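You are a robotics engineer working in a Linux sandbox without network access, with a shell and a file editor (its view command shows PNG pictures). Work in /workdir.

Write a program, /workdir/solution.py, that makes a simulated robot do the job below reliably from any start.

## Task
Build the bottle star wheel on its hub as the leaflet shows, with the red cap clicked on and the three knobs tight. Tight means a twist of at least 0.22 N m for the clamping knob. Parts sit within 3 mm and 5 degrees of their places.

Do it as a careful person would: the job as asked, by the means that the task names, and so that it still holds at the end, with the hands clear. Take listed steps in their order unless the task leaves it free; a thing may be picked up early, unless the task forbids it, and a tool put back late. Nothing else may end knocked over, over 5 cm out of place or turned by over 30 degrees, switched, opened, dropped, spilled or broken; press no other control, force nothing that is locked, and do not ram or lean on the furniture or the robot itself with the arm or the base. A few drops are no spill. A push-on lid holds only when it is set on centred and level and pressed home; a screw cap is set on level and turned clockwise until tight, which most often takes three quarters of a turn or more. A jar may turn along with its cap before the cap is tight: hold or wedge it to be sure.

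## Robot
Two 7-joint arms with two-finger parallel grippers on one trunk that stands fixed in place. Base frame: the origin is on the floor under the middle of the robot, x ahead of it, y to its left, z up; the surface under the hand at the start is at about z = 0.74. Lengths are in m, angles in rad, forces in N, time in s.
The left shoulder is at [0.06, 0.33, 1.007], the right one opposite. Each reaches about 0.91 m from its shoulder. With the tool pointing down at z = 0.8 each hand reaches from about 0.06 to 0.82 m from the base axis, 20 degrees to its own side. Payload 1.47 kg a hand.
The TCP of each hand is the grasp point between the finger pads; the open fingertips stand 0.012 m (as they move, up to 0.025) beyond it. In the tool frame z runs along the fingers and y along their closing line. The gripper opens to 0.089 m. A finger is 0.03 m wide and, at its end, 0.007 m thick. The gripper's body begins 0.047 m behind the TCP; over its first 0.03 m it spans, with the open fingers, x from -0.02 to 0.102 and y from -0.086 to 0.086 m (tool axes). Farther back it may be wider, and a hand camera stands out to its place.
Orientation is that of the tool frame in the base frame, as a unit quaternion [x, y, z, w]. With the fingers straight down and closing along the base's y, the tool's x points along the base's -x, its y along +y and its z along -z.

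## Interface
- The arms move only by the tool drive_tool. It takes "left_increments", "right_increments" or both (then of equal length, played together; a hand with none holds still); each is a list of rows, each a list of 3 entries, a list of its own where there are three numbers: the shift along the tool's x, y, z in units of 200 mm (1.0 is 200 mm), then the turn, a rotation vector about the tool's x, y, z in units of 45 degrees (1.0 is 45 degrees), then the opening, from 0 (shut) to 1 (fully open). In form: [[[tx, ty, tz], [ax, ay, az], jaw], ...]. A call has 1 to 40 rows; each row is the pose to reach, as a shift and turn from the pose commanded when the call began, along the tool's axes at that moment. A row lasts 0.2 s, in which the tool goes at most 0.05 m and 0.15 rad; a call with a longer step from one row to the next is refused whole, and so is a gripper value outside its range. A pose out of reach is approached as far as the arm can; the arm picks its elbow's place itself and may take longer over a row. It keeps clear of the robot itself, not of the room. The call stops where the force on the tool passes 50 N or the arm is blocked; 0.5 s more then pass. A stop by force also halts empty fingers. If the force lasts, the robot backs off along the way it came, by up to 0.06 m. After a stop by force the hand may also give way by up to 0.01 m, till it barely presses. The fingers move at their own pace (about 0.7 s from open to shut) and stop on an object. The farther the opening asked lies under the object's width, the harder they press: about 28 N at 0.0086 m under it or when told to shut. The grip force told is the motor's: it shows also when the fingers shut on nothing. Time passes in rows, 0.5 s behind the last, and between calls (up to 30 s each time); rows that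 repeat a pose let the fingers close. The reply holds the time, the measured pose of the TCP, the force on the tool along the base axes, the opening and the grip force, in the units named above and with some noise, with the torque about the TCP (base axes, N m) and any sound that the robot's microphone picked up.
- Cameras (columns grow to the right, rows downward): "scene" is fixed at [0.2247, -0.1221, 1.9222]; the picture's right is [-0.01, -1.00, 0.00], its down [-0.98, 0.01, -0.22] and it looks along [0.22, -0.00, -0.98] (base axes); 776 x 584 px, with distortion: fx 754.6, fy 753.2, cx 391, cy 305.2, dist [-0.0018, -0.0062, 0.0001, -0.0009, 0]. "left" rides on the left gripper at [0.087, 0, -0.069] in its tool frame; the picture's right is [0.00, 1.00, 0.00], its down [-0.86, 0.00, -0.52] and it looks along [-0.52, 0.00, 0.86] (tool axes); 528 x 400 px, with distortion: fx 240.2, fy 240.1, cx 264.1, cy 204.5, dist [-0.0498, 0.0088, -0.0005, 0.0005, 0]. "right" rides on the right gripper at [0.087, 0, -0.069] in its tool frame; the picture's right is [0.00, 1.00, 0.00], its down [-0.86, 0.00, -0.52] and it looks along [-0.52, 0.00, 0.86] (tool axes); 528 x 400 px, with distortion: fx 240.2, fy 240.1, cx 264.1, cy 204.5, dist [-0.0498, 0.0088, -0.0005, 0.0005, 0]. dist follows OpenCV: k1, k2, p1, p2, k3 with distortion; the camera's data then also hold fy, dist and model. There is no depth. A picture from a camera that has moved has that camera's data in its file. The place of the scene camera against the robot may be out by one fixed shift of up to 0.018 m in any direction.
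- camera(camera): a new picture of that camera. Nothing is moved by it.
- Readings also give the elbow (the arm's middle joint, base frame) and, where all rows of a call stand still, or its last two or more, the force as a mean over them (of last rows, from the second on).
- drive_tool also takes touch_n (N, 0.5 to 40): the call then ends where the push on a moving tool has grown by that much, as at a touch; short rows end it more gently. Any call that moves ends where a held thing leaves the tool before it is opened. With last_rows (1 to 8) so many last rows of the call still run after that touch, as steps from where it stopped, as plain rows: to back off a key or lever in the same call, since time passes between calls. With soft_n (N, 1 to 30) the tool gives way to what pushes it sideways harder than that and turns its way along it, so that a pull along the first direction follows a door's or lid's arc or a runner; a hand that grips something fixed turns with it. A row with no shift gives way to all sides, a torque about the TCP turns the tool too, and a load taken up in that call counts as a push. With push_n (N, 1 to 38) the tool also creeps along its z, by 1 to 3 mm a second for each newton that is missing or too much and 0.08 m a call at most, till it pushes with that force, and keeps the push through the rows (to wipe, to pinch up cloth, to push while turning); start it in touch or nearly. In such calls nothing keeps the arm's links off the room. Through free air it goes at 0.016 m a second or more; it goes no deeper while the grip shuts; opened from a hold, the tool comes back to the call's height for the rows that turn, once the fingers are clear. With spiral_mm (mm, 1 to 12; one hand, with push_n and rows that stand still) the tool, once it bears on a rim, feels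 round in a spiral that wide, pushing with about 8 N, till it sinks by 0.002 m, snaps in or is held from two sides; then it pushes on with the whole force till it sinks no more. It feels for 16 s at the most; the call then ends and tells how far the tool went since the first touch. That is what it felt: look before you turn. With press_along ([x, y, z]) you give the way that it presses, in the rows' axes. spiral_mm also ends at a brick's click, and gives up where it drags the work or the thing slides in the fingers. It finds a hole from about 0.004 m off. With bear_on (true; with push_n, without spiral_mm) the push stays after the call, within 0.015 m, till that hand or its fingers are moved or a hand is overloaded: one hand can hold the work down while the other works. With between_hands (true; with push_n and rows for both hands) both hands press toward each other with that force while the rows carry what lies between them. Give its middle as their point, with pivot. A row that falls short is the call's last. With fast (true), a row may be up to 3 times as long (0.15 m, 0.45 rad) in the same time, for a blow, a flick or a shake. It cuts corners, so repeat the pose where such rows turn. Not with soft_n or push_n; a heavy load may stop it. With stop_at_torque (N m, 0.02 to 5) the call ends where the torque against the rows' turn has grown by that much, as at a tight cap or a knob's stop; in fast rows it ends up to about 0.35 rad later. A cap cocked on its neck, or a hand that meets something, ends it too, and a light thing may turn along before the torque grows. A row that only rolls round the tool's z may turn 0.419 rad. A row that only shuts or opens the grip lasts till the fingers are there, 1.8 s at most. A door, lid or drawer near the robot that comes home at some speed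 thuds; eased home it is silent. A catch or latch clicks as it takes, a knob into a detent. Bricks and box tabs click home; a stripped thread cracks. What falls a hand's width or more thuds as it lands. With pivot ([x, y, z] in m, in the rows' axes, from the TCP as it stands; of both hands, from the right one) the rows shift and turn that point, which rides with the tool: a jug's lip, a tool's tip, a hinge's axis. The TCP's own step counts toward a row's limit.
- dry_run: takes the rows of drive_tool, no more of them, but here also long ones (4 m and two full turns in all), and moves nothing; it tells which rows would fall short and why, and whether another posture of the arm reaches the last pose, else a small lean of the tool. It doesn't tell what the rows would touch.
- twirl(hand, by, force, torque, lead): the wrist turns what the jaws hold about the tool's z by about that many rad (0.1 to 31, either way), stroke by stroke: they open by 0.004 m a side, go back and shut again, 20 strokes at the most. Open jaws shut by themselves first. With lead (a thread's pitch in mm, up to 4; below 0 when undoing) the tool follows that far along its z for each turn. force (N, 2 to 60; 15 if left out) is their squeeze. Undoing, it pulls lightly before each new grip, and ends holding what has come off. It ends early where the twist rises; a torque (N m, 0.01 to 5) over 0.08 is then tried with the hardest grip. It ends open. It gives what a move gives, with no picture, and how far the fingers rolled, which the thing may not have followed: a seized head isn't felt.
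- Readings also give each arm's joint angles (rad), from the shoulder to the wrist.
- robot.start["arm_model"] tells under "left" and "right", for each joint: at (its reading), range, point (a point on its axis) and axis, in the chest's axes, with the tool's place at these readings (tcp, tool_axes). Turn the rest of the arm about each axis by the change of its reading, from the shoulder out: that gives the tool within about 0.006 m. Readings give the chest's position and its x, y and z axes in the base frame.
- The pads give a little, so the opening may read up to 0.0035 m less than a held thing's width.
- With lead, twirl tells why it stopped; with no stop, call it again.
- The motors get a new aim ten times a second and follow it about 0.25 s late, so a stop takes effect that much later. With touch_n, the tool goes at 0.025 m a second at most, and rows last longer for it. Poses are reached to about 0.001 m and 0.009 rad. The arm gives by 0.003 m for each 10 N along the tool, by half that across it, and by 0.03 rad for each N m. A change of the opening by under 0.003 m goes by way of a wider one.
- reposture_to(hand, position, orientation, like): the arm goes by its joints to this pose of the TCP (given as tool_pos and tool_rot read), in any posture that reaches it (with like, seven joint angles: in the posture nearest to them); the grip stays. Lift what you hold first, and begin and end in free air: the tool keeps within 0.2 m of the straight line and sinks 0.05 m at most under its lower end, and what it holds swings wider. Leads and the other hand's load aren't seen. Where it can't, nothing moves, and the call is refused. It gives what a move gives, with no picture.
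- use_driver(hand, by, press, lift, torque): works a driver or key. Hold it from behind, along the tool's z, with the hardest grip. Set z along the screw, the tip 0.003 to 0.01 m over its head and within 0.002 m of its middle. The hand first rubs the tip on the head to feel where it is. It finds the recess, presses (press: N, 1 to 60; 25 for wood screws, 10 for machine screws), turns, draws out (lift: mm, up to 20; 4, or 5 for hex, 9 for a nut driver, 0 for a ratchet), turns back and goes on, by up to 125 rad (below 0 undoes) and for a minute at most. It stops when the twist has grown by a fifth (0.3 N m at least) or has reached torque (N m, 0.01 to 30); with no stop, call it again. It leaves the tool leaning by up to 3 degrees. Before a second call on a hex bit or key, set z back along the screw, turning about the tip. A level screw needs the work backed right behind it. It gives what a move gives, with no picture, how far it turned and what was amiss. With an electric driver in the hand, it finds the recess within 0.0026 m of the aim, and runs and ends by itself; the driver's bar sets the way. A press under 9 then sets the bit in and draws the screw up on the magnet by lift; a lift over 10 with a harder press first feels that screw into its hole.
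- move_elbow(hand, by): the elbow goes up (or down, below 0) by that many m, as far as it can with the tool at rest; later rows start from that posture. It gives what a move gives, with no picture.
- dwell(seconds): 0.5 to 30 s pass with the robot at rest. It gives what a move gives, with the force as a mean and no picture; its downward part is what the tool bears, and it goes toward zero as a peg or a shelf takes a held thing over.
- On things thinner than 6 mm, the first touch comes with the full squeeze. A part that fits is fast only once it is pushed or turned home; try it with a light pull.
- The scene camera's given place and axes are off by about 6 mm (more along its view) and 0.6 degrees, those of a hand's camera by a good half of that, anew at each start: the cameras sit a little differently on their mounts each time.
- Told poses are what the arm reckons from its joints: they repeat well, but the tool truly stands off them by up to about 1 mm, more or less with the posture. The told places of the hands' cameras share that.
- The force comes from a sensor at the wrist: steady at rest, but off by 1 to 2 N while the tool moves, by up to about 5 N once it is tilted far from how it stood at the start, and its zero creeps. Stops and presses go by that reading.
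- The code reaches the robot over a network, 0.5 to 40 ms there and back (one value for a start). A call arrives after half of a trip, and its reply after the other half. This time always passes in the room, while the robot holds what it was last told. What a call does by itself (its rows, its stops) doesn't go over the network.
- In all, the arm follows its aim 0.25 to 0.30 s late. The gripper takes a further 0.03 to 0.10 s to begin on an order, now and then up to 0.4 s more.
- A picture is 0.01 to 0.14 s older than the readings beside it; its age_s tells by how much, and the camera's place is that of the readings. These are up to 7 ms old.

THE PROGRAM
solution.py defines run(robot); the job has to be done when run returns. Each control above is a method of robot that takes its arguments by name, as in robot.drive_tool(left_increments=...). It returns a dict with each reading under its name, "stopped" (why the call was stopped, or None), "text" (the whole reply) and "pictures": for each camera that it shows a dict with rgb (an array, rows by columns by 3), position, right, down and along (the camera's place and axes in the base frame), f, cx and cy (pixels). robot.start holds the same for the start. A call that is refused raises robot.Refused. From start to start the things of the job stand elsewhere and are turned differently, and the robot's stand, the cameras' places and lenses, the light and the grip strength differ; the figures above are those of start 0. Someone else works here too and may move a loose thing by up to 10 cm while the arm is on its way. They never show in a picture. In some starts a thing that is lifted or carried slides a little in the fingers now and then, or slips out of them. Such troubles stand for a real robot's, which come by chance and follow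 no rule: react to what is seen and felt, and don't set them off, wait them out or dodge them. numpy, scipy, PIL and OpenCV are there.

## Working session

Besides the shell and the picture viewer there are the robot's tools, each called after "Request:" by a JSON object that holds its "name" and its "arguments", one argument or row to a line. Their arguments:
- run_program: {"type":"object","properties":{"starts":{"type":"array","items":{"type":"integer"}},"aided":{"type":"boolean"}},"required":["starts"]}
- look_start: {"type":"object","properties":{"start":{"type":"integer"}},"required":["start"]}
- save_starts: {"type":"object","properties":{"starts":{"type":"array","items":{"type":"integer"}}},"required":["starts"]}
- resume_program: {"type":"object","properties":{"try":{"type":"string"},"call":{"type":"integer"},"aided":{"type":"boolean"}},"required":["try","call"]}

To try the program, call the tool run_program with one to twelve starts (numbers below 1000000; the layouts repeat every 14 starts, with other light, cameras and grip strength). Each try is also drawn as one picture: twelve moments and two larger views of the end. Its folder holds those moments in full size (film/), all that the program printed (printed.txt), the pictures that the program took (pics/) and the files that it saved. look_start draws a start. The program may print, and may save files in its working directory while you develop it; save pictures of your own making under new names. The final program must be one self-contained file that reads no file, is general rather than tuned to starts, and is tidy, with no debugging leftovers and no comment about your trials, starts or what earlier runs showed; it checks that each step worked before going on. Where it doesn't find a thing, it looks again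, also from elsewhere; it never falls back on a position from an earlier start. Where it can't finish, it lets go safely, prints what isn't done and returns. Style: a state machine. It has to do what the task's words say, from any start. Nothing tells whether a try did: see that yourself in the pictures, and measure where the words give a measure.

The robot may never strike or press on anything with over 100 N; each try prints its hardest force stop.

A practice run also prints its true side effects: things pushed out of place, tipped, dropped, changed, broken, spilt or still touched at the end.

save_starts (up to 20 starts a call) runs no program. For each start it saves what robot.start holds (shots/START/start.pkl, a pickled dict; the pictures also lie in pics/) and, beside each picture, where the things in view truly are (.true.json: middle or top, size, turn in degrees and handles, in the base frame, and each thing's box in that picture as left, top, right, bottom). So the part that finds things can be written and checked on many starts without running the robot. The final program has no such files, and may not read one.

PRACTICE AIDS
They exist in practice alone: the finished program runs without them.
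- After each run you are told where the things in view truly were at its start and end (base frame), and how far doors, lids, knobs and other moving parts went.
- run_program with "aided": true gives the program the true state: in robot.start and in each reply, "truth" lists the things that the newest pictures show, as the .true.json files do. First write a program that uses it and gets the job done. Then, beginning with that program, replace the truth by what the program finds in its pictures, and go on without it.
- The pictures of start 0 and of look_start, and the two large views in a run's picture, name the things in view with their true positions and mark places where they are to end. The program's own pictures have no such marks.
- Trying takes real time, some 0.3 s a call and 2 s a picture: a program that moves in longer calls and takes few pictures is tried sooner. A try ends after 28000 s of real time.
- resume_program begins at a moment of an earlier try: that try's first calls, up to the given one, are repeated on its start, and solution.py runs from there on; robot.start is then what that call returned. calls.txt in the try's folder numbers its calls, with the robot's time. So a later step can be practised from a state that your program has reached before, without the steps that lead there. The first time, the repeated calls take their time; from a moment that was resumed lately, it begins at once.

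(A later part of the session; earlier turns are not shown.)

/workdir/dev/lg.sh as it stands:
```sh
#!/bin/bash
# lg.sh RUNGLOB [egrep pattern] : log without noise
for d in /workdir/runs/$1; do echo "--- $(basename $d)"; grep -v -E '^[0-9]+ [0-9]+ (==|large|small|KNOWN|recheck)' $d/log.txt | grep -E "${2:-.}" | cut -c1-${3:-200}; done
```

Request:
{"name": "run_program", "arguments": {
  "starts": [16,18,19]
}}

```text
start 16: the program ran to its end; ended at 1861 s after 1052 calls; force stops 0; side effects: none; picture: runs/016_start16/film.png
truly, at the start (base frame, m): star plate middle [0.575, 0.22, 0.764], turned -82.0 degrees; star plate middle [0.577, -0.253, 0.762], turned 175.0 degrees; pocket pad middle [0.519, 0.428, 0.775], turned -29.0 degrees; pocket pad middle [0.394, 0.126, 0.775], turned -5.0 degrees; pocket pad middle [0.521, 0.042, 0.775], turned 18.0 degrees; pocket pad middle [0.465, 0.286, 0.751], turned 52.0 degrees; pocket pad middle [0.421, 0.457, 0.775], turned 107.0 degrees; pocket pad middle [0.415, 0.082, 0.775], turned -113.0 degrees; spacer middle [0.385, 0.203, 0.755], turned 87.0 degrees; brass washer middle [0.33, 0.033, 0.759], turned -90.0 degrees; spacer middle [0.295, 0.156, 0.755], turned -125.0 degrees; brass washer middle [0.33, -0.02, 0.759], turned -90.0 degrees; spacer middle [0.415, -0.265, 0.755], turned 146.0 degrees; brass washer middle [0.33, -0.073, 0.759], turned -90.0 degrees; clamp disc middle [0.517, -0.57, 0.75], turned -28.0 degrees; clamping knob middle [0.406, -0.05, 0.76], turned -68.0 degrees
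truly, at the end (base frame, m): star plate middle [0.53, -0.05, 0.823], turned -90.0 degrees; star plate middle [0.53, -0.05, 0.781], turned -150.0 degrees; pocket pad middle [0.53, -0.12, 0.81], turned -90.0 degrees; pocket pad middle [0.47, -0.085, 0.81], turned -149.0 degrees; pocket pad middle [0.469, -0.015, 0.81], turned 150.0 degrees; pocket pad middle [0.591, -0.015, 0.81], turned 30.0 degrees; pocket pad middle [0.591, -0.085, 0.81], turned -30.0 degrees; pocket pad middle [0.53, 0.02, 0.81], turned 90.0 degrees; brass washer middle [0.512, -0.08, 0.858], turned -101.0 degrees; brass washer middle [0.511, -0.08, 0.855], turned -99.0 degrees; brass washer middle [0.513, -0.074, 0.851], turned -118.0 degrees; clamp disc middle [0.531, -0.05, 0.839], turned -30.0 degrees; clamping knob middle [0.425, -0.211, 0.76], turned -68.0 degrees; clamping knob middle [0.41, -0.142, 0.76], turned 88.0 degrees; clamping knob middle [0.303, -0.424, 0.76], turned -104.0 degrees; shaft cap middle [0.53, -0.05, 0.858], turned 115.0 degrees
Setback: the fingers did not close on the washer as they should.
Setback: the washer does not sit on its seat.
Setback: the fingers did not close on the washer as they should.
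Setback: the right arm did not arrive: short.
Setback: the right arm did not arrive: short.
Setback: no way to fit a washer.
Not done.
fitted 13 troubles 6 real 2551 cpu 295

start 18: the program ran to its end; ended at 518 s after 291 calls; force stops 0; side effects: star pad is still touched; picture: runs/016_start18/film.png
truly, at the start (base frame, m): star plate middle [0.575, 0.12, 0.764], turned -82.0 degrees; star plate middle [0.554, -0.357, 0.762], turned 156.0 degrees; pocket pad middle [0.539, 0.294, 0.775], turned -9.0 degrees; pocket pad middle [0.276, 0.056, 0.775], turned -72.0 degrees; pocket pad middle [0.295, 0.195, 0.775], turned -23.0 degrees; pocket pad middle [0.473, 0.351, 0.775], turned 63.0 degrees; pocket pad middle [0.443, -0.033, 0.775], turned -78.0 degrees; pocket pad middle [0.391, -0.154, 0.775], turned -161.0 degrees; spacer middle [0.545, -0.034, 0.755], turned -157.0 degrees; brass washer middle [0.33, -0.067, 0.759], turned -90.0 degrees; spacer middle [0.351, 0.083, 0.763], turned -115.0 degrees; brass washer middle [0.33, -0.12, 0.759], turned -90.0 degrees; spacer middle [0.402, 0.073, 0.755], turned -63.0 degrees; brass washer middle [0.33, -0.173, 0.759], turned -90.0 degrees; clamp disc middle [0.378, -0.633, 0.75], turned -176.0 degrees; clamping knob middle [0.433, -0.09, 0.76], turned 153.0 degrees
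truly, at the end (base frame, m): star plate middle [0.53, -0.15, 0.823], turned -90.0 degrees; star plate middle [0.53, -0.15, 0.781], turned 150.0 degrees; pocket pad middle [0.539, 0.294, 0.775], turned -9.0 degrees; pocket pad middle [0.527, -0.078, 0.863], turned 92.0 degrees; pocket pad middle [0.295, 0.195, 0.775], turned -23.0 degrees; pocket pad middle [0.473, 0.351, 0.775], turned 63.0 degrees; pocket pad middle [0.59, -0.115, 0.81], turned 30.0 degrees; pocket pad middle [0.59, -0.185, 0.81], turned -30.0 degrees; spacer middle [0.572, -0.15, 0.802], turned -128.0 degrees; brass washer middle [0.33, -0.067, 0.759], turned -90.0 degrees; spacer middle [0.509, -0.187, 0.802], turned -123.0 degrees; brass washer middle [0.33, -0.12, 0.759], turned -90.0 degrees; spacer middle [0.509, -0.114, 0.802], turned -54.0 degrees; brass washer middle [0.33, -0.173, 0.759], turned -90.0 degrees; clamp disc middle [0.378, -0.633, 0.75], turned -176.0 degrees; clamping knob middle [0.463, 0.022, 0.76], turned 152.0 degrees
Setback: the pad was held up or lost on its way.
Not done.
fitted 7 troubles 1 real 838 cpu 65

start 19: the program ran to its end; ended at 1940 s after 1018 calls; force stops 0; side effects: none; picture: runs/016_start19/film.png
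truly, at the start (base frame, m): star plate middle [0.625, 0.27, 0.764], turned -82.0 degrees; star plate middle [0.659, -0.353, 0.759], turned -92.0 degrees; pocket pad middle [0.438, 0.549, 0.775], turned -11.0 degrees; pocket pad middle [0.43, 0.245, 0.775], turned 135.0 degrees; pocket pad middle [0.447, -0.016, 0.775], turned -165.0 degrees; pocket pad middle [0.435, 0.192, 0.775], turned 8.0 degrees; pocket pad middle [0.576, 0.47, 0.775], turned -144.0 degrees; pocket pad middle [0.579, 0.417, 0.775], turned 58.0 degrees; spacer middle [0.437, 0.095, 0.755], turned -74.0 degrees; brass washer middle [0.38, 0.083, 0.759], turned -90.0 degrees; spacer middle [0.501, 0.431, 0.755], turned 166.0 degrees; brass washer middle [0.38, 0.03, 0.759], turned -90.0 degrees; spacer middle [0.483, 0.098, 0.755], turned 118.0 degrees; brass washer middle [0.38, -0.023, 0.759], turned -90.0 degrees; clamp disc middle [0.417, -0.393, 0.75], turned -18.0 degrees; clamping knob middle [0.335, -0.061, 0.76], turned -13.0 degrees
truly, at the end (base frame, m): star plate middle [0.58, 0.0, 0.781], turned -90.0 degrees; star plate middle [0.58, 0.0, 0.823], turned -30.0 degrees; pocket pad middle [0.58, -0.07, 0.81], turned -89.0 degrees; pocket pad middle [0.58, 0.07, 0.81], turned 90.0 degrees; pocket pad middle [0.641, -0.035, 0.81], turned -30.0 degrees; pocket pad middle [0.641, 0.035, 0.81], turned 30.0 degrees; pocket pad middle [0.519, -0.035, 0.81], turned -149.0 degrees; pocket pad middle [0.519, 0.035, 0.81], turned 150.0 degrees; spacer middle [0.559, 0.036, 0.802], turned -73.0 degrees; brass washer middle [0.38, 0.083, 0.759], turned -90.0 degrees; brass washer middle [0.381, 0.03, 0.759], turned -67.0 degrees; brass washer middle [0.38, -0.031, 0.758], turned -129.0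 degrees; clamp disc middle [0.58, 0.0, 0.839], turned -30.0 degrees; clamping knob middle [0.335, -0.061, 0.76], turned -13.0 degrees; clamping knob middle [0.541, -0.135, 0.76], turned 122.0 degrees; shaft cap middle [0.58, 0.0, 0.858], turned 56.0 degrees
Setback: the fingers did not close on the washer as they should.
Setback: the fingers did not close on the washer as they should.
Setback: the fingers did not close on the washer as they should.
Setback: the fingers did not close on the washer as they should.
Setback: the fingers did not close on the washer as they should.
Setback: the fingers did not close on the washer as they should.
Setback: the fingers did not close on the washer as they should.
Setback: the fingers did not close on the washer as they should.
Setback: the fingers did not close on the washer as they should.
Setback: the fingers did not close on the washer as they should.
Setback: the fingers did not close on the washer as they should.
Setback: the fingers did not close on the washer as they should.
Setback: the fingers did not close on the washer as they should.
Setback: the fingers did not close on the washer as they should.
Setback: the fingers did not close on the washer as they should.
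Setback: the right arm did not arrive: short.
Setback: the left arm did not arrive: there is no way there.
Setback: the right arm did not arrive: there is no way there.
Setback: the right arm did not arrive: there is no way there.
Setback: the fingers did not close on the washer as they should.
Setback: the fingers did not close on the washer as they should.
Setback: the fingers did not close on the washer as they should.
Setback: the fingers did not close on the washer as they should.
Setback: the fingers did not close on the washer as they should.
Setback: the fingers did not close on the washer as they should.
Setback: the fingers did not close on the washer as they should.
Setback: the fingers did not close on the washer as they should.
Setback: the fingers did not close on the washer as they should.
Setback: the fingers did not close on the washer as they should.
Setback: the fingers did not close on the washer as they should.
Not done.
fitted 13 troubles 30 real 2507 cpu 272
```

```bash
cd /workdir; dev/lg.sh 016_start16 . 190 | head -210
```

```text
--- 016_start16
0 0 reposture right [ 1.58 -0.67 -0.89 2.06 -0.51 1.55 -2.31] [-0.8 -0.49 -0. 2.18 -0. 1.45 -1.59]
3 6 reposture left [ 0.86 -0.34 -0.21 1.88 -0.07 1.59 -2.49] [-0.82 -0.04 0.01 1.89 0.31 0.95 -0.77]
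70 92 reposture right [ 0.23 0.19 -0.11 2.33 0.27 0.39 -0.56] [ 0.39 -0.56 -0.01 2.47 -0.71 0.79 1.16]
76 102 calibrated right 6 0.752 [ 0.21 -0.08 -2.19 -2.68 3.02 -6.87]
89 127 calibrated left 6 0.826 [ 2.16 -0.37 2.06 0.17 -4.44 2.64]
89 127 examine pad [434.6 305.8 756. 54. 93.2] 0.43
93 163 reposture left [ 0.81 -0.14 -0.76 2.57 0.07 0.56 -0.88] [ 0.08 -0.18 0. 1.88 0.04 1.61 -2.89]
97 172 examine knob [ 407.9 -142.1 738.5 28.6 0. ] 0.429
103 188 PLAN left pad [521. 42.7 739.8 18. 0. ] -> [462. 130. 740. 18. 0.] table w 25.4 droop 0 tool [ 526.7 44.6 814.7 -162. 180. ]
105 198   seen [ 0.22 -0.03 2.18 2.34 -18.36 -5.3 ] 0.797
108 203   gripped [525.8 43.9 816.7] F [ 0. -0.2 0.2] Tq [0.05 0.03 0. ] op 26.0 28.0 None
110 205   hold [-0.86 -0.03 1.06 0.06 -7.35 1.9 ] [0.79]
112 208   hold [-0.01 -0.04 0.24 0.23 2.71 3.03] [0.81]
114 210   landed [467.4 131.6 817. ] F [ 0.1 -0.2 0. ] Tq [0.02 0. 0.01] op 26.0 27.6 stopped in row 6 (left hand): the force on the tool changed by as much as was asked; the c
114 210   above table 0.846
118 214   set down [ -0.26 -0.24 1.81 1.93 -19.81 4.02] 0.794
118 214 PLAN left knob [406.5 -51.1 741.7 -7.4 1.2] -> [ 426. -212. 740. -7.4 0. ] table w 33 droop 0 tool [405.9 -50.3 790.1 -60. 178.8]
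120 220   seen [ -0.32 1.92 -3.97 -8.72 -30.29 -16.74] 0.642
120 220 PLAN left knob [406.2 -49.2 737.7 -8.4 2.8] -> [ 426. -212. 740. -8.4 0. ] table w 33 droop 0 tool [404.1 -47.9 786.1 -30. 177.2]
122 224   seen [ 1.2 -1.4 3.83 14.66 20.26 5.42] 0.648
122 224 PLAN left knob [407.4 -50.6 741.5 -8.1 1.4] -> [ 426. -212. 740. -8.1 0. ] table w 33 droop 0 tool [406.3 -50. 790. -30. 178.6]
124 228   seen [ 0.25 -0.12 0.83 0.39 4.95 -1.12] 0.622
127 233   gripped [407. -50.8 790.9] F [ 0.1 -0.2 -0.3] Tq [0.04 0.02 0. ] op 34.0 27.7 None
129 235   hold [-0. -0.15 1.19 6.66 -1.98 1.86] [0.74]
131 238   hold [ 0.09 -0.03 0.05 2.73 2.68 2.5 ] [0.7 0.64 0.64 0.64 0.64 0.34 0.64]
133 241   landed [ 426.8 -211.5 791.2] F [ 0.2 -0.5 0. ] Tq [ 0.02 -0.01 0. ] op 34.0 27.7 stopped in row 7 (left hand): the force on the tool changed by as much as was asked; the c
133 241   above table 1.48
137 245   set down [ -0.17 0.64 1.48 -6.55 -15.64 16.71] 0.536
137 245 PLAN right star plate [ 574.9 -254.1 753.7 -94.6 8.5] -> [528.5 -49.7 774.2 -59.9 0. ] seat w 28 droop 55 tool [ 566.5 -360.2 792.6 85.4 171.5]
137 245 reposture left [ 0.99 0.77 -0.02 1.33 0.02 1.03 0.45] [-0.8 -0.49 0. 2.18 0. 1.45 -1.59]
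142 256   seen [ 0.72 -0.28 -0.53 0.44 1.4 -0.32] 0.756
145 260   gripped [ 567.5 -360.3 792. ] F [0. 1.2 0.1] Tq [-0.01 -0.01 0.02] op 28.0 28.1 None
147 266   swivel 1.02 [ 0.49 0.01 0.43 -6.5 0. -4.92] [0.62] op 28
149 270   swivel 0.964 [-0.02 -0.06 0.04 0.11 0. 0.02] [0.63] op 28
151 278   swivel 1.41 [ 0.05 0.09 -0.2 -1.69 0. 1.01] [0.66] op 28
151 278   hub [ 0.29 0.78 0.82 0.77 -1.6 -5.11] 0.371
157 288   lowered [ 584.7 -146.2 797.8] F [ 2.1 -2.5 -1.3] Tq [-0.19 -0.02 0. ] op 28.0 28.0 None
157 288   short [ 0.56 -0.47 -0.29 3.88 3.33 2.72]
161 291   hub [ 0.15 -1.39 -1.44 -0.95 -1.24 0.71] 0.421
161 291   CHECK star plate [ 0.18 0.41 -0.59 -2.4 6.78 3.36] 0.689
161 291 PLAN right spacer [ 413.4 -264.7 738.4 1.2 0. ] -> [570.8 -50.4 785.2 -0.2 0.2] seat w 20 droop 0 tool [ 413.4 -264.7 781.4 0. 180. ]
163 297   seen [ 1.01 -0.42 0.88 -6.6 3.39 -21.66] 0.643
166 302   gripped [ 414.9 -265. 782. ] F [0.3 0.3 0.1] Tq [-0.07 0.04 0. ] op 19.5 27.9 None
168 303   hold [ 0.1 -0.06 -0.13 5.82 -13.79 0.01] [0.7]
170 306   hold [ 2.84 -0. -4.62 -3.74 -43.75 5.97] [0.52 0.54 0.54 0.53 0.31 0.29 0.33]
170 306   hub [-0.28 0.62 0.16 1.93 5.23 -0.36] 0.649
173 310   inserted [565.8 -49.7 889.6] F [ 0.3 0.2 -0.5] Tq [-0.05 0.02 -0.01] op 18.5 28.4 stopped in row 3 (right hand): the force on the tool changed by as much as was asked; the 
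173 310   short [ 0.09 0.16 66.43 -0.81 4.93 0.05]
175 311   hold [ 0.66 -0.12 3.18 2.9 148.1 1.86] [0.53 0.6 0.34 0.6 0.32 0.31 0.49]
175 311   hub [-0.49 -0.02 -0.02 0.62 2.55 -0.46] 0.655
178 314   inserted [571. -49.9 891.1] F [ 0.6 0.5 -0.2] Tq [-0.1 0. 0.01] op 18.5 27.8 stopped in row 3 (right hand): the force on the tool changed by as much as was asked; the 
178 314   short [ 0.25 0.15 64.51 4.04 -3.79 -1.42]
179 323     TEXT drive_tool ['the right tool went since the first touch: [0.0003, 0.0009, -0.0277]'] ['the right tool went since the first touch']
179 323   spiral [573. -49.6 827.6] F [0.4 0. 0.5] Tq [-0.11 0.01 0. ] op 18.5 27.6 stopped in row 2 (right hand): it sank and bears again, or is held from two sides; the com
179 323   short [ 2.25 0.45 1.01 -1.94 -1.74 -1.14]
183 327   hub [ 0.5 -0.11 0.16 0.02 -2.1 0.98] 0.629
183 327   CHECK spacer [ 0.8 0.41 1.04 5.03 13.64 -72.41] 0.449
183 327 PLAN right spacer [384.6 203.9 740.6 6.3 0. ] -> [507.9 -13.5 785.5 -0.1 0.2] seat w 20 droop 0 tool [384.6 203.9 783.6 135. 180. ]
185 333   seen [ -2.11 -0.37 -0.64 -14.26 1.58 29.25] 0.538
188 338   gripped [382.7 204.4 782.8] F [ 0.3 0.4 -0.1] Tq [-0.07 0.05 0. ] op 20.0 27.9 None
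190 339   hold [ 0.17 0.27 0.66 -6.08 7.36 -0. ] [0.67 0.62 0.62 0.62 0.25 0.36 0.45]
192 343   hold [ 0.02 -0.03 -0. -0.31 -12.06 0.11] [0.57 0.53 0.53 0.52 0.41 0.3 0.31]
192 343   hub [-0.23 0.25 0.47 -1.88 -1.31 1.05] 0.649
194 348   inserted [507.4 -12.9 829.9] F [0.3 4.1 0.6] Tq [-0.04 0.02 0. ] op 20.0 27.9 None
194 348   short [-0.49 0.6 0.35 2.39 0.23 -0.51]
198 351   hub [-0.13 -0.31 -0.59 -1.18 0.98 -1.07] 0.556
198 351   CHECK spacer [ -0.79 0.53 2.6 -15.6 -7.8 -61.94] 0.475
204 363   hub [ 0.12 0.07 -0.05 -0.39 -3.27 0.96] 0.577
204 363   CHECK spacer [ 0.08 -0.46 -0.28 1.64 8.17 51.69] 0.532
204 363 PLAN right spacer [294.7 155.8 740.5 4.1 0. ] -> [507.3 -86.1 785.3 -0.1 0.1] seat w 20 droop 0 tool [294.7 155.8 783.5 30. 180. ]
206 368   seen [-1.5 -0.67 -1.03 -8.17 29.38 -4.53] 0.733
209 372   gripped [294.2 155.4 782.6] F [ 0. 0.6 -0.2] Tq [-0.1 0. 0.01] op 18.5 27.2 None
211 374   hold [ 2.19 0.08 -0.62 -4.1 10.08 0.4 ] [0.76]
213 378   hold [ 0.03 -0.03 0.1 2.31 -0.46 0.21] [0.68 0.63 0.62 0.49 0.35 0.36 0.3 ]
213 378   hub [-0.65 0.04 -0.18 2.76 3.61 -1.16] 0.626
215 380   inserted [505.2 -87.3 892.7] F [0. 0.4 0.8] Tq [-0.08 0.02 0. ] op 18.5 28.0 stopped in row 3 (right hand): the force on the tool changed by as much as was asked; the 
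215 380   short [-0.1 -0.24 65.17 -4.59 2.66 -0.63]
217 381   hold [ 0.35 0.16 -0.04 -1.24 11.31 0.48] [0.66 0.6 0.6 0.61 0.33 0.34 0.37]
217 381   hub [ 0.05 0.06 0.12 -0.62 0.77 0.53] 0.608
223 387   inserted [505.8 -87.4 892.5] F [ 0.2 0.5 -0.1] Tq [-0.09 0.01 0. ] op 18.5 28.1 stopped in row 3 (right hand): the force on the tool changed by as much as was asked; the 
223 387   short [ 0.29 -0.6 64.83 1.92 -0.14 -1.7 ]
224 403     TEXT drive_tool ['the right tool went since the first touch: [0.0007, 0.0008, -0.0007]'] ['the right tool went since the first touch']
224 403   spiral [508.5 -85.2 828.6] F [-0.1 -0.4 0.6] Tq [-0.09 0.01 0. ] op 18.5 27.7 stopped in row 2 (right hand): it sank and bears again, or is held from two sides; the com
224 403   short [ 2.99 1.6 0.93 -13.94 6.5 0.87]
228 407   hub [-0.15 0.06 0.07 0.48 2.5 -0.64] 0.6
228 407   CHECK spacer [ 0.54 0.76 0.8 -1.9 19.64 45.72] 0.509
228 407 PLAN left star plate [574.9 221.3 758.5 68. 0. ] -> [528.1 -49.8 815.7 59.8 0.4] seat w 28 droop 55 tool [ 616.4 324.2 781.3 -112. 180. ]
231 416   seen [ 0.32 -0.16 -0. 1.54 -0.71 0.2 ] 0.767
234 421   gripped [617.2 324. 782.3] F [0.4 0.2 0. ] Tq [-0.02 0.07 0.01] op 28.0 27.6 None
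236 426   swivel 0.219 [ 0.45 -0.07 1.34 1.98 0. -1.52] [0.61] op 28
238 431   swivel 0.447 [ 0. -0.03 -0.04 0.06 0. 0.01] [0.62] op 28
240 438   swivel 5.49 [ 0.35 -0.05 0.28 0.91 0. -2.38] [0.65] op 28
240 438   hub [ 0.08 0.17 -0.2 -1.45 1.01 -7.57] 0.448
246 446   lowered [586.5 46.9 842.2] F [3.4 2. 2.2] Tq [-0.2 -0.13 0.3 ] op 28.0 28.4 None
246 446   short [ 1.01 0.24 2.72 -11.07 -1.4 -8.97]
250 450   hub [-0.14 0.37 -1.01 -0.75 1.6 7.41] 0.386
250 450   CHECK star plate [ 1.45 -0.17 3.81 3. -11.53 0.43] 0.743
256 461   hub [ 2.51 0.26 3.49 1.85 -7.52 3.91] 0.513
256 461   CHECK star plate [-0.55 -0.3 0.58 -0.93 -2.84 -3.46] 0.746
256 461 PLAN left pad [ 415.2 82.5 740. -113.1 0. ] -> [529.9 20.6 776.1 89.9 0.1] seat w 7.5 droop 0 tool [412.8 76.8 822.3 -23.1 180. ]
258 465   seen [-0.67 0.69 -0.36 8.93 4.17 -6.11] 0.771
261 470   gripped [412.4 77.4 821.4] F [-0.1 -0.1 0. ] Tq [0.01 0.01 0. ] op 7.3 28.0 None
263 472   hold [ 1.02 -0.08 0.01 -4.24 5.99 23.48] [0.73]
265 478   hold [ 0.39 -0.39 0.72 5.13 -1.97 6.31] [0.89]
265 478   hub [ 0.07 -0.35 0.23 -1.08 0.59 -1.21] 0.671
267 483   inserted [530.8 26.9 859.1] F [ 1. 0. -0.4] Tq [ 0.02 -0.08 0. ] op 7.3 28.4 None
267 483   short [-0.11 0.01 -0.15 -3.95 0.73 -2.09]
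271 486   hub [ 0.1 0.1 -0.08 1.56 -1.27 6.52] 0.636
271 486   CHECK pad [ -0.37 -0.75 0.99 -25.66 -19.35 16.68] 0.675
271 486 PLAN left pad [461.7 129.8 741.8 18.2 1.1] -> [469.2 -14.7 776.1 150.2 0.1] seat w 7.5 droop 0 tool [465.9 131.5 824.2 108.2 178.9]
274 496   seen [ -0.2 -0.03 -0.49 -19.48 14.02 -3.94] 0.787
277 501   gripped [466.7 132.4 823.9] F [ 0. -0.2 0. ] Tq [0.01 0. 0. ] op 7.3 27.6 None
279 502   hold [-0.21 0.01 0.7 -3.52 4.31 14.2 ] [0.79]
281 510   hold [-0.23 -0.19 0.32 2.4 -0.23 4.22] [0.88]
281 510   hub [-0.33 -0.18 0.15 -1.2 -0.6 -0.36] 0.622
285 517   inserted [463.2 -12.3 859.2] F [ 0.4 0. -0.6] Tq [-0.01 -0.07 -0.01] op 7.3 28.3 None
285 517   short [ 0.46 0.16 -0.25 -4.56 -2.53 -0.27]
289 520   hub [ 0.16 -0.04 0.18 -1.44 0.98 -0.36] 0.627
289 520   CHECK pad [ 0.62 -0.38 0.21 -0.99 -26.86 17.84] 0.759
289 520 PLAN left pad [394.2 126.5 740. -6. 0. ] -> [ 469.2 -84.7 776.5 -149.9 0.1] seat w 7.5 droop 0 tool [400.3 125.9 822.2 84. 180. ]
291 528   seen [-0.53 -0.53 -0.02 -9.99 5.2 -8.1 ] 0.797
294 532   gripped [399.7 126.4 822.4] F [ 0. -0.2 0. ] Tq [ 0.03 0.01 -0.01] op 7.5 28.0 None
296 534   hold [ -0.37 0.28 0.05 -10.93 1.43 24.45] [0.83]
298 540   hold [-0.08 -0.37 0.14 5.17 2.93 4.15] [0.91]
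298 540   hub [ 0.49 -0.05 -0.59 1.64 -0.63 0.26] 0.594
300 545   inserted [464.7 -88.9 857.7] F [ 0.1 0. -0.5] Tq [0.01 0. 0. ] op 7.3 28.5 None
300 545   short [ 0.38 0.08 -0.54 3.41 1.96 1.26]
304 548   hub [-0.2 0.33 0.41 0.86 0.18 1.51] 0.589
304 548   CHECK pad [ 0.5 0.95 -0.05 21.12 -15.87 29.28] 0.706
304 548 PLAN left pad [519.2 428.6 740.1 -29. 0. ] -> [ 530.2 -119.4 776.4 -89.8 0.1] seat w 7.5 droop 0 tool [524.5 425.7 822.3 61. 180. ]
306 553   seen [ -1.01 -0.77 -0.48 -5.01 10.17 -18.01] 0.79
309 558   gripped [525.1 425.1 821.6] F [0. 0. 0.1] Tq [-0.02 0.01 0.01] op 7.5 27.6 None
311 559   hold [-0.14 -0.54 -0.47 2.54 4.47 24.01] [0.85]
313 564   hold [-0.15 -0.1 0.13 0.76 -2.38 5.47] [0.9]
313 564   hub [ 0.32 0.01 -0.04 -0.46 1.41 1.97] 0.576
316 570   inserted [ 531.3 -126. 857.7] F [-0.1 0.1 -0.5] Tq [-0.03 0.01 0. ] op 7.3 28.6 None
316 570   short [-0.09 -0.25 -0.57 1.21 -1.28 0.68]
320 573   hub [-0.32 -0.12 0.04 -1.72 2.99 4.01] 0.554
320 573   CHECK pad [ 0.6 1.25 -0.29 30.55 -6.65 11.97] 0.718
320 573 PLAN left pad [420.9 458.3 739.9 106.7 0.1] -> [591. -83.8 776.3 -29.4 0. ] seat w 7.5 droop 0 tool [419.1 464.2 822.2 16.7 179.9]
322 578   seen [-0.4 -0.47 -0.22 -3.85 6.05 17.37] 0.774
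325 582   gripped [419.5 464. 821.6] F [ 0.1 0.2 -0.4] Tq [-0.04 0.04 0. ] op 7.5 27.4 None
327 584   hold [ 0.25 0.48 -0.05 -2.36 6.57 -22.93] [0.86]
329 590   hold [ -0.13 0.02 -0.08 0.93 -3.03 -10.13] [0.88]
329 590   hub [ 0.1 -0.97 0.03 -5.23 1.15 -2.52] 0.637
333 597   inserted [597.2 -87.5 859.3] F [-0.2 0.9 -0.1] Tq [ 0.06 -0.01 0. ] op 7.3 27.9 None
333 597   short [ 0.44 0.23 0.71 0.99 -2.34 -3.76]
337 600   hub [-0.04 0.01 -0.35 2.47 -2.04 -8.91] 0.609
337 600   CHECK pad [-0.85 0.28 0.41 13.96 18.5 7.35] 0.704
337 600 PLAN left pad [436.5 309.5 752.5 49.9 89.6] -> [462. 130. 740. 56.2 0. ] table w 20.3 droop 0 tool [466.3 278.3 774.8 -33.8 148.5]
339 605   seen [ 0.8 -1.32 -0.92 109.74 -95.54 44.46] 0.804
342 610   gripped [466. 276. 774.5] F [-0.2 -0.2 -0.2] Tq [ 0.06 0.02 -0.03] op 20.8 27.9 stopped in row 10 (left hand): the force on the tool changed by as much as was asked; the 
344 611   hold [ 1.95 -0.28 0.89 19.93 -2.52 -9.38] [0.71]
344 611 reposture left [ 0.91 0.43 -0.59 2.11 -0.25 1.08 -0.09] [ 0.48 -0.91 -0.04 2.89 0.8 0.17 -0.9 ]
348 620   hold [ 0.07 -0.66 0.1 9.64 0.4 6.07] [0.65 0.61 0.63 0.35 0.61 0.61 0.29]
350 623   landed [441.5 142.3 782.1] F [0.1 0.5 0.3] Tq [-0.13 -0.09 -0.07] op 20.8 28.3 stopped in row 7 (left hand): the force on the tool changed by as much as was asked; the c
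350 623   above table 0.428
354 626   set down [-1.38 -1.38 0.68 -4.19 -4.5 -8.95] 0.777
354 626 PLAN left pad [460.6 128.6 740.7 55.7 0.4] -> [590.8 -15.5 775.8 29.9 0. ] seat w 7.5 droop 0 tool [463.7 134. 822.9 -34.3 179.6]
354 626 reposture left [ 2.38 -1. -2.12 2.9 -0.02 -1.19 -0.96] [ 0.39 -0.24 0. 1.97 0. 1.41 -0.21]
358 634   seen [-0.32 0.56 -0.43 6.48 12.89 4.91] 0.771
361 639   gripped [463.6 133.4 821.9] F [ 0.2 -0.2 -0.2] Tq [0.04 0.04 0. ] op 7.3 28.1 None
363 641   hold [ 0.85 -0.21 0.12 7.95 2.4 -25.22] [0.83]
365 644   hold [-0.17 0.18 0.01 -0.44 1.72 -7.87] [0.86]
365 644   hub [ 0.89 0.63 0.18 1.62 -2.4 2.18] 0.635
370 652   inserted [596.7 -10.7 858.5] F [-0.2 0. -0.3] Tq [0.04 0.03 0. ] op 7.3 27.7 None
370 652   short [-0.39 0.42 -0.05 3.16 -3.05 -0.78]
374 655   hub [ 0.01 0.41 0.26 -0.05 -2.33 -5.89] 0.623
374 655   CHECK pad [ 0.09 -1.16 -0.7 -24.79 6.58 0.54] 0.663
374 655 PLAN right clamp disc [ 515.6 -569.5 738.1 62.6 0. ] -> [531.3 -48.9 829.9 59.9 0. ] seat w 39.5 droop 0 tool [ 515.6 -569.5 773. -30. 180. ]
377 665   seen [-0.21 -0.23 -0.39 2.97 7.23 -0.52] 0.747
380 670   gripped [ 516.1 -570. 772.1] F [-0.1 0.5 -0.1] Tq [-0.09 -0.05 -0.01] op 40.0 28.0 None
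382 671   hold [-0.38 0.01 -0.31 -2.29 3.26 -2.63] [0.73]
384 676   hold [ 0.05 0.03 0.72 2.08 3.02 -28.74] [0.73]
384 676   hub [-2.11 -1.08 -3.55 1.4 6.12 -1.93] 0.571
390 683   inserted [530.2 -50.2 862.2] F [-0.6 0.9 -1.7] Tq [-0.16 -0.1 0.02] op 39.5 27.5 None
390 683   short [-0.26 0.2 0.44 -2.73 -2.54 -4.1 ]
394 687   hub [-0.02 -0.03 0.3 -0.07 3.06 -0.34] 0.591
394 687   CHECK clamp disc [-0.35 -0.21 1.13 3.96 -5.81 5.01] 0.746
394 687 PLAN right red cap [ 402.2 -346.5 738.2 0.8 0. ] -> [530.3 -50.1 847.3 -0.2 0. ] seat w 29.6 droop 0 tool [ 402.2 -346.5 767.9 135. 180. ]
396 693   seen [ 0.35 -0.21 0.52 -7.75 -10.99 30.2 ] 0.805
399 698   gripped [ 402. -346.4 768.2] F [-0.1 1. -0.1] Tq [-0.16 -0.01 0. ] op 30.0 27.8 None
401 699   hold [-0.41 -0.02 0.61 4.1 -9.69 -0.68] [0.76]
403 703   hold [-0.09 0.08 0.16 -1.39 -0.87 0.06] [0.7 0.64 0.62 0.64 0.64 0.6 0.46]
403 703   hub [-1.72 0.66 0.7 -4.83 4.41 0.25] 0.655
405 706   inserted [529.3 -49. 878.8] F [-1.2 -1.3 0.4] Tq [-0.23 -0.05 0. ] op 30.0 28.3 None
405 706   short [-0.33 -0.28 0. -4.17 -3.24 0. ]
406 708     TEXT drive_tool ['heard: snap'] ['heard']
406 708   pressed [529.2 -49.5 875.1] F [-11.6 -8.1 21.7] Tq [-0.35 0.12 0.01] op 29.5 27.8 None
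406 708   short [-0.43 -0.78 -3.7 -2.33 -4.02 -0.02]
410 712   hub [ -2.76 0.59 2.49 -10.57 10.74 -6.04] 0.468
410 712   CHECK red cap [ -2.11 0.25 1.05 1.58 -37.94 228.14] 0.72
410 712 PLAN right washer [329.9 -72.7 759.2 -8.5 0. ] -> [507.3 -81.7 839.5 -0.4 0. ] seat w 21.6 droop 0 tool [329.9 -72.7 783.5 45. 180. ]
412 718   seen [-0.31 -0.28 -1.1 -1.6 -7.46 0.59] 0.636
415 723   gripped [330.6 -71.9 784.7] F [-0.3 1.2 4.3] Tq [-0.13 -0.06 0. ] op 6.0 27.6 None
415 723 TROUBLE the fingers did not close on the washer as they should
422 739 PLAN right washer [329.3 -73.9 756.7 -2.5 0. ] -> [507.3 -81.7 839.5 -28.9 0. ] seat w 21.6 droop 0 tool [329.3 -73.9 781. 90. 180. ]
424 745   seen [ 0.02 -1.8 -1.99 4.66 -0.8 -32.55] 0.672
427 750   gripped [328.8 -75.5 778.9] F [-0.5 1. 0.2] Tq [-0.17 -0.07 -0.01] op 22.0 27.7 None
429 752   hold [ 0.13 -0.02 -0.2 -2.09 -52.87 -0.46] [0.73]
431 755   hold [-0.09 0.03 0.05 -0.18 -2.78 -0.16] [0.51 0.5 0.5 0.49 0.43 0.43 0.34]
431 755   hub [ 0.71 1.55 4.79 -2.86 9.62 -6.74] 0.326
437 761   inserted [512.6 -76.8 871.3] F [0.4 0.8 2. ] Tq [-0.13 -0.1 -0.01] op 22.0 27.9 None
437 761   short [-0.6 -0.06 0.36 -4.05 -4.38 -0.58]
441 765   hub [-0.6 0.7 1.4 -0.48 -2.22 0.11] 0.0802
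441 765   CHECK washer [ -0.41 0.54 2.68 -27.34 25.76 195.35] 0.373
447 778   hub [-1.51 0.72 0.99 1.02 5.72 -0.37] 0.0689
447 778   CHECK washer [ 0.24 1.57 4.38 -36.99 12.71 -344.26] 0.362
447 778 TROUBLE the washer does not sit on its seat
```

```bash
cd /workdir; dev/lg.sh 016_start18 . 170 | sed -n '3,200p' | grep -v -E 'reposture|gripped' | cut -d' ' -f1,3- | tail -62; ls runs/016_start16/pics | head -80 | tr '\n' ' '
```

```text
181 PLAN right spacer [350.8 82.5 748. -5.6 0. ] -> [ 509. -186.1 787.5 0.4 0.1] seat w 20 droop 0 tool [ 350.8 82.5 791. -150. 180. ]
184   seen [-0.42 0.35 1.28 5.91 -5.06 14.11] 0.545
189   hold [ 0.34 0.26 -0.17 -9.25 -5.69 -0.66] [0.74]
192   hold [-0.11 0.06 0.11 -4.54 3.83 -0.73] [0.64 0.6 0.59 0.59 0.39 0.38 0.2 ]
192   hub [ 0.28 0.06 -0.17 1.59 -4.63 -0.97] 0.642
198   inserted [ 509. -185.3 831.8] F [-2.2 -0.4 4.2] Tq [-0.07 0.02 -0.01] op 18.9 28.0 None
198   short [ 0.1 0.46 1.69 -0.14 -1.31 3.6 ]
202   hub [ 0.11 -0.06 -0.2 -0.06 2.01 -0.7 ] 0.613
202   CHECK spacer [-1.34 -0.44 3.07 4.31 -1.15 1.24] 0.511
208   hub [-0.57 -0.42 0.33 -0.38 2.17 1.11] 0.63
208   CHECK spacer [-0.09 0.73 0.82 4.75 6.45 9.87] 0.528
208 PLAN right star plate [574.5 119.4 757.7 -52.1 0. ] -> [ 529.6 -150.1 818. -59.7 0.1] seat w 28 droop 55 tool [642.7 31.8 780.4 127.9 180. ]
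210   seen [ 0.89 0.36 0.35 -1.52 -2.34 3.85] 0.779
215   swivel 0.149 [ 0.04 0.04 1.03 -1.91 0. -0.66] [0.58] op 27.9
217   swivel 0.164 [-0.1 -0.05 -0.05 1.87 0. -0.55] [0.61] op 27.9
219   swivel 5.86 [ 0.59 -0.04 0.21 -0.31 0. 0.28] [0.67] op 27.9
219   hub [ 0.42 -0.03 -1.11 0.67 0.48 -6.53] 0.422
225   lowered [ 585.9 -247.3 841.3] F [-1.8 2.8 0.4] Tq [0.22 0.16 0.03] op 27.9 27.8 None
225   short [ 0.27 -0.4 0.61 10.47 2.9 -2.79]
229   hub [ 1.66 -1.18 0.62 -1.85 -0.76 2.42] 0.351
229   CHECK star plate [-0.69 0.45 0.18 -2.53 0.18 -2.29] 0.739
229 PLAN right pad [ 390. -154.1 739.2 -161. 0. ] -> [ 591.5 -185.8 775.4 -30. 0.2] seat w 7.5 droop 0 tool [ 384.2 -156.1 821.4 -71. 180. ]
231   seen [ 0.23 1.19 0.23 10.19 1.12 7.11] 0.791
236   hold [ -0.72 0.49 -0.36 -13.91 -0.31 10.8 ] [0.82]
238   hold [ 0.3 -0.19 -0.04 4.52 5.93 -10.43] [0.87]
238   hub [-1.23 0.74 0.06 -0.56 1.68 4.05] 0.508
242   inserted [ 596.4 -187.6 856.8] F [-0.1 0.2 -0.3] Tq [-0.04 0.01 0. ] op 7.2 27.7 None
242   short [-0.17 -0.52 -0.34 0.29 1.63 0.67]
246   hub [0.12 0.24 0.02 1.43 0.22 0.65] 0.497
246   CHECK pad [-0.17 0.48 1.95 -2.85 36.18 -5.21] 0.658
246 PLAN right pad [442.4 -33.1 739.8 -77.7 0. ] -> [ 590.3 -114.7 775.2 30.2 0.1] seat w 7.5 droop 0 tool [443.7 -39.1 822. 12.3 180. ]
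248   seen [ 0.08 -0.13 0.63 -8.2 11.76 -9.28] 0.705
253   hold [-1.35 -0.55 0.04 6.04 -3.34 -9.73] [0.79]
255   hold [ 0.36 0.08 -0.15 0.1 6.57 5.38] [0.88]
255   hub [ 0.26 0.11 0.06 -1.53 -1.54 0.67] 0.508
257   inserted [ 595.2 -110.4 857.3] F [ 0. 0.1 -0.4] Tq [-0.02 0.01 -0.01] op 7.2 28.1 None
257   short [ 0.21 -0.22 -0.19 -0.1 -3.98 -4.87]
261   hub [-0.53 0.05 0.26 2.01 2.55 -3.22] 0.458
261   CHECK pad [ 0.45 0.04 2.31 -32.37 -0.19 -6.28] 0.651
261 PLAN right pad [276. 55.4 739.4 -72. 0. ] -> [529.6 -79.9 775.6 90.1 0.1] seat w 7.5 droop 0 tool [277.9 49.6 821.6 18. 180. ]
263   seen [ 0.08 0.34 2.03 -0.77 14.78 -3.84] 0.774
268   hold [ 0.92 -0.82 -0.19 7.78 -6.96 32.25] [0.78]
270   hold [ 1.04 0.35 1.24 -5.39 21.45 -1.82] [0.75]
270   hub [-0.2 0.26 -1.04 -0.92 -5.77 4.26] 0.374
276   inserted [529. -72.7 862.6] F [0. 0.2 0. ] Tq [-0.09 0.06 -0.02] op 7.2 27.9 stopped in row 16 (right hand): the force on the tool changed by as much as was ask
276   short [-0.03 0.39 4.84 0.91 1.29 -4.15]
278   hold [-0.08 -0.5 0.47 4.73 12.51 -2.23] [0.77]
278   hub [ 0.3 -0.27 0.28 0.37 -2.68 2.16] 0.363
281   inserted [528. -73. 862.7] F [-0.8 0. 0.3] Tq [-0.03 -0.02 -0.03] op 7.2 27.9 stopped in row 16 (right hand): the force on the tool changed by as much as was as
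281   short [0.29 0.35 4.15 1.48 2.4 1.9 ]
282     TEXT drive_tool ['the right tool went since the first touch: [-0.001, -0.0012, -0.0001]'] ['the right tool went since the first touch']
282   spiral [526.8 -74. 862.8] F [-0.1 -0.4 0.2] Tq [ 0.02 -0.01 -0.02] op 7.5 27.8 stopped in row 2 (right hand): it sank and bears again, or is held from two sides
282   short [ -0.91 -0.65 4.25 26.41 -23.12 -23.74]
284   hold [ 0.04 -1.53 0.59 23.24 11.58 -12.41] [0.8]
284   hub [ 0.4 -0.28 0.34 -0.68 1.56 -4.48] 0.408
289   inserted [528.1 -73.8 862.6] F [-1.5 -0.4 4.5] Tq [-0.09 0.12 -0.04] op 7.5 28.3 None
289   short [ 0.31 0.22 3.03 0.7 0.03 -1.58]
290     TEXT drive_tool ['the right tool went since the first touch: [-0.0006, 0.0009, -0.0006]'] ['the right tool went since the first touch']
290   spiral [527.5 -73. 861.8] F [-0.9 -3.4 9.4] Tq [-0.17 0.19 -0.12] op 7.5 28.4 short
290   short [-0.29 1.02 2.23 -6. -2.58 32.27]
291   carry [525. -71.4 915.4] F [ 0.2 0.1 -0.3] Tq [ 0.02 -0.02 -0.01] op 7.5 28.1 short
291 TROUBLE the pad was held up or lost on its way
000_left.json 000_left.png 000_right.json 000_right.png 000_scene.json 000_scene.png 009_left.json 009_left.png 011_left.json 011_left.png 013_left.json 013_left.png 016_left.json 016_left.png 018_left.json 018_left.png 020_left.json 020_left.png 023_left.json 023_left.png 025_left.json 025_left.png 027_left.json 027_left.png 030_left.json 030_left.png 032_left.json 032_left.png 034_left.json 034_left.png 037_left.json 037_left.png 039_left.json 039_left.png 043_right.json 043_right.png 045_right.json 045_right.png 048_right.json 048_right.png 050_right.json 050_right.png 052_right.json 052_right.png 054_right.json 054_right.png 057_right.json 057_right.png 059_right.json 059_right.png 061_right.json 061_right.png 064_right.json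 064_right.png 066_right.json 066_right.png 068_right.json 068_right.png 071_right.json 071_right.png 073_right.json 073_right.png 076_right.json 076_right.png 078_right.json 078_right.png 081_right.json 081_right.png 083_right.json 083_right.png 088_right.json 088_right.png 091_right.json 091_right.png 095_left.json 095_left.png 097_left.json 097_left.png 1001_right.json 1001_right.png 
```

```bash
cd /workdir; ls runs/016_start18/pics | grep png | tail -8 | tr '\n' ' '; tail -22 runs/016_start18/calls.txt | tr '\n' ';'; cat dev/mont.py | head -20; ls runs/016_start18/film; python3 - <<'EOF'
import cv2,glob,numpy as np
f=sorted(glob.glob('/workdir/runs/016_start18/pics/*.png'))[-3:]
ims=[cv2.imread(x) for x in f]; e=sorted(glob.glob('/workdir/runs/016_start18/film/*'))
print(f,e[-3:])
cv2.imwrite('/workdir/view/a.png',np.hstack([cv2.resize(i[60:360,114:414],None,fx=1.6,fy=1.6,interpolation=cv2.INTER_CUBIC) for i in ims]))
EOF
```

```text
287_right.png 289_right.png 296_right.png 298_right.png 303_right.png 305_right.png 314_right.png 320_right.png 270 460.7 s camera;271 461.9 s drive_tool;272 462.8 s drive_tool;273 463.7 s drive_tool;274 464.7 s drive_tool;275 465.8 s drive_tool;276 469.6 s drive_tool;277 472.4 s drive_tool;278 472.4 s camera;279 473.5 s drive_tool;280 474.4 s drive_tool;281 478.3 s drive_tool;282 488.4 s drive_tool;283 491.2 s drive_tool;284 491.2 s camera;285 492.3 s drive_tool;286 493.3 s drive_tool;287 494.2 s drive_tool;288 495.1 s drive_tool;289 498.9 s drive_tool;290 515.6 s drive_tool;291 518.3 s drive_tool;import cv2, numpy as np
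def mont(ims,path,cols=2,fx=1.5,rgb=True):
    ims=[cv2.resize(np.ascontiguousarray(i),None,fx=fx,fy=fx,interpolation=cv2.INTER_CUBIC) for i in ims]
    h=max(i.shape[0] for i in ims); w=max(i.shape[1] for i in ims)
    rows=(len(ims)+cols-1)//cols
    out=np.zeros((rows*h,cols*w,3),np.uint8)
    for k,i in enumerate(ims):
        out[(k//cols)*h:(k//cols)*h+i.shape[0],(k%cols)*w:(k%cols)*w+i.shape[1]]=i
    cv2.imwrite(path,out[...,::-1] if rgb else out)
00_0s.png
01_18s.png
02_41s.png
03_61s.png
04_100s.png
05_123s.png
06_192s.png
07_229s.png
08_290s.png
09_352s.png
10_444s.png
11_518s.png
['/workdir/runs/016_start18/pics/305_right.png', '/workdir/runs/016_start18/pics/314_right.png', '/workdir/runs/016_start18/pics/320_right.png'] ['/workdir/runs/016_start18/film/09_352s.png', '/workdir/runs/016_start18/film/10_444s.png', '/workdir/runs/016_start18/film/11_518s.png']
```

View /workdir/view/a.png

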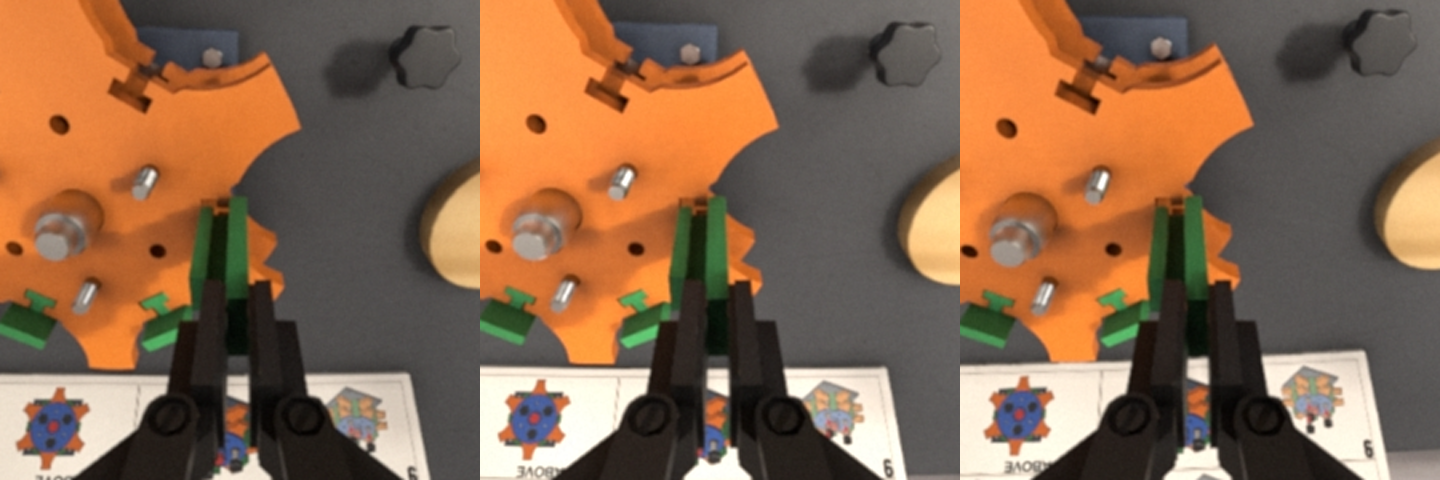

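```bash
cd /workdir; dev/lg.sh 016_start19 'calibrated|inserted|spiral|lowered|pressed|heard|CHECK' 150 | cut -d' ' -f1,3- | sed 's/Tq \[[^]]*\]//; s/stopped in row.*/STOP/' | head -60; dev/lg.sh 016_start19 'gripped|PLAN.*washer' 150 | tail -64 | head -16| cut -d' ' -f1,3- | sed 's/Tq \[[^]]*\]//; s/stopped in row.*/STOP/'; dev/lg.sh 016_start16 . 150 | tail -n +211 | grep -E 'gripped|inserted|TROUBLE|CHECK' | head -20
```

```text
---
76 calibrated right 6 0.805 [ 0.4 -2.67 -2.37 -4.72 2.14 3.82]
91 calibrated left 6 0.809 [-4.2 -1.79 5.92 -2.57 3.97 3.73]
131   lowered [636.2 96.6 801.2] F [-3.6 -2.9 -0.1]  op 28.1 22.3 None
135   CHECK star plate [-0.43 0.75 -0.1 5.18 -3.45 -1.35] 0.708
150   inserted [621.4 -0.5 832. ] F [-4.5 2.4 3.3]  op 20.0 21.7 None
154   CHECK spacer [ -1.27 0.42 1.78 3.61 -7.93 -10.49] 0.538
170   inserted [559.2 36. 830.1] F [-2.6 2.5 2. ]  op 18.8 21.9 None
174   CHECK spacer [ -0.85 0.57 1.83 0.11 -0.6 -46.51] 0.452
190   inserted [558.3 -37.1 832.1] F [-3.3 0. 3. ]  op 18.3 21.8 None
194   CHECK spacer [ -1.53 -0.49 1.98 15.31 0.01 -22.35] 0.482
202   CHECK spacer [-0.64 0.32 0.22 12.28 -6.26 -1.16] 0.519
222   lowered [636.3 -97.1 841.1] F [-1.4 2.6 0.1]  op 28.1 22.0 None
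226   CHECK star plate [-0.27 0.57 1.06 1.92 -3.31 -1.39] 0.747
237   inserted [646.2 -37.8 858.3] F [ 0.2 -0.1 0.3]  op 7.2 21.8 None
241   CHECK pad [ 0.55 0.69 1.35 2.47 20.45 16.58] 0.721
253   inserted [646.6 37.2 858. ] F [-0.2 -0.4 -0.3]  op 7.2 22.0 None
257   CHECK pad [ 0.02 -0.56 1.3 -33.66 3.12 1.2 ] 0.7
270   inserted [581.8 76.3 858.2] F [-1.4 1.6 2.8]  op 7.5 22.4 None
274   CHECK pad [ 0.1 -0.03 0.84 -14.24 -10.67 2.54] 0.681
290   inserted [513.3 38.2 857.7] F [1.3 1. 2. ]  op 26.1 21.8 None
294   CHECK pad [ 1.59 -1.17 1.02 -22.18 -31.41 -7.4 ] 0.727
305   inserted [513.2 -38.4 856.4] F [-0.1 0.1 1.9]  op 7.2 21.8 None
309   CHECK pad [ 1.59 -0.24 -0.1 3.54 -34.4 13.96] 0.676
324   inserted [578.4 -77.3 857.2] F [-0.5 1.3 -0.5]  op 7.2 21.7 None
328   CHECK pad [ 0.75 0.57 0.77 17.31 4.92 11.85] 0.724
346   inserted [581.4 -1.2 863.8] F [-1.3 1.1 1.3]  op 40.0 22.0 None
350   CHECK clamp disc [ 0.07 0.17 1.84 2.2 1.45 -0.69] 0.742
365   inserted [580.9 -0.2 880.9] F [-2.1 0.3 5.2]  op 29.9 21.7 None
366     TEXT drive_tool ['heard: snap'] ['heard']
366   pressed [581.6 -0.9 873.8] F [-10.4 -6.2 25.5]  op 29.9 21.9 short
370   CHECK red cap [ -0.45 0.88 2.27 6.21 1.29 106.84] 0.805
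140   gripped [482.1 98.6 784.7] F [0.3 0.1 0. ]  op 20.0 21.6 None
160   gripped [436.9 94.9 783.1] F [0.3 0.3 0.4]  op 18.8 22.4 None
180   gripped [499.3 429.5 785. ] F [0.5 0.2 0.7]  op 19.1 21.4 None
210   gripped [ 602.6 -449.9 768.4] F [ 0.3 -0.5 0. ]  op 28.1 21.4 None
231   gripped [ 493.2 -197.3 823.4] F [ 0.2 0. -0.2]  op 7.2 21.9 None
246   gripped [440.7 193.7 823.2] F [-0.1 0. 0.2]  op 7.2 21.7 None
262   gripped [425.4 248.2 823. ] F [ 0.1 -0.1 -0.1]  op 7.5 21.9 None
280   gripped [580.7 421.4 823.1] F [0.2 0. 0.5]  op 26.1 21.8 None
299   gripped [571.4 465.4 821.6] F [0.3 0.1 0.3]  op 7.5 21.4 None
314   gripped [443.9 546.9 821.7] F [ 0.4 -0.2 0.2]  op 7.2 21.7 None
334   gripped [ 418.4 -393.8 774.8] F [ 0.1 -0.2 0.3]  op 40.0 22.2 None
355   gripped [ 461. -136.6 769.6] F [-0.1 -0.3 -0.1]  op 29.9 21.9 None
370 PLAN right washer [380.1 -23.3 758.9 -11.9 0. ] -> [622.6 -0.5 835.4 0.1 3.3] seat w 21.6 droop 0 tool [ 380.1 -23.3 784.3 -180. 180. ]
375   gripped [380.5 -24.7 785.5] F [-0.7 -6.1 5.3]  op 10.7 22.1 None
382 PLAN right washer [380. 29.6 757.9 4.9 0. ] -> [622.6 -0.5 835.4 0.1 3.3] seat w 21.6 droop 0 tool [ 380. 29.6 783.3 -180. 180. ]
387   gripped [376.7 30.1 787.2] F [-0.9 -3.2 5.3]  op 6.1 22.0 None
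459 802   gripped [329.1 -23.2 784.4] F [-0.3 -4.9 5.5] Tq [-0.3 -0.04 0. ] op 11.2 27.7 None
459 802 TROUBLE the fingers did not close on the washer as they should
471 827   gripped [328.8 -18.1 779.1] F [-0.1 0.7 -0.1] Tq [-0.12 0. 0. ] op 20.5 27.9 None
481 838   inserted [512. -77.4 876.7] F [-0.3 0.9 -0.2] Tq [-0.16 -0.05 0.02] op 20.5 27.8 None
485 842   CHECK washer [ 0.51 1.13 2.39 -18.2 -1.73 -162.02] 0.265
486 845 TROUBLE the right arm did not arrive: short
498 873   gripped [329.4 34. 778.6] F [-0.4 1. -0.1] Tq [-0.17 -0.05 -0.01] op 20.5 28.0 None
508 884   inserted [512.7 -77.1 876.6] F [0. 0.8 2. ] Tq [-0.16 -0.07 0.01] op 20.5 28.0 None
512 888   CHECK washer [ 0.13 1.28 1.94 -4.05 6.15 111.32] 0.259
513 891 TROUBLE the right arm did not arrive: short
737 1299 TROUBLE no way to fit a washer
```

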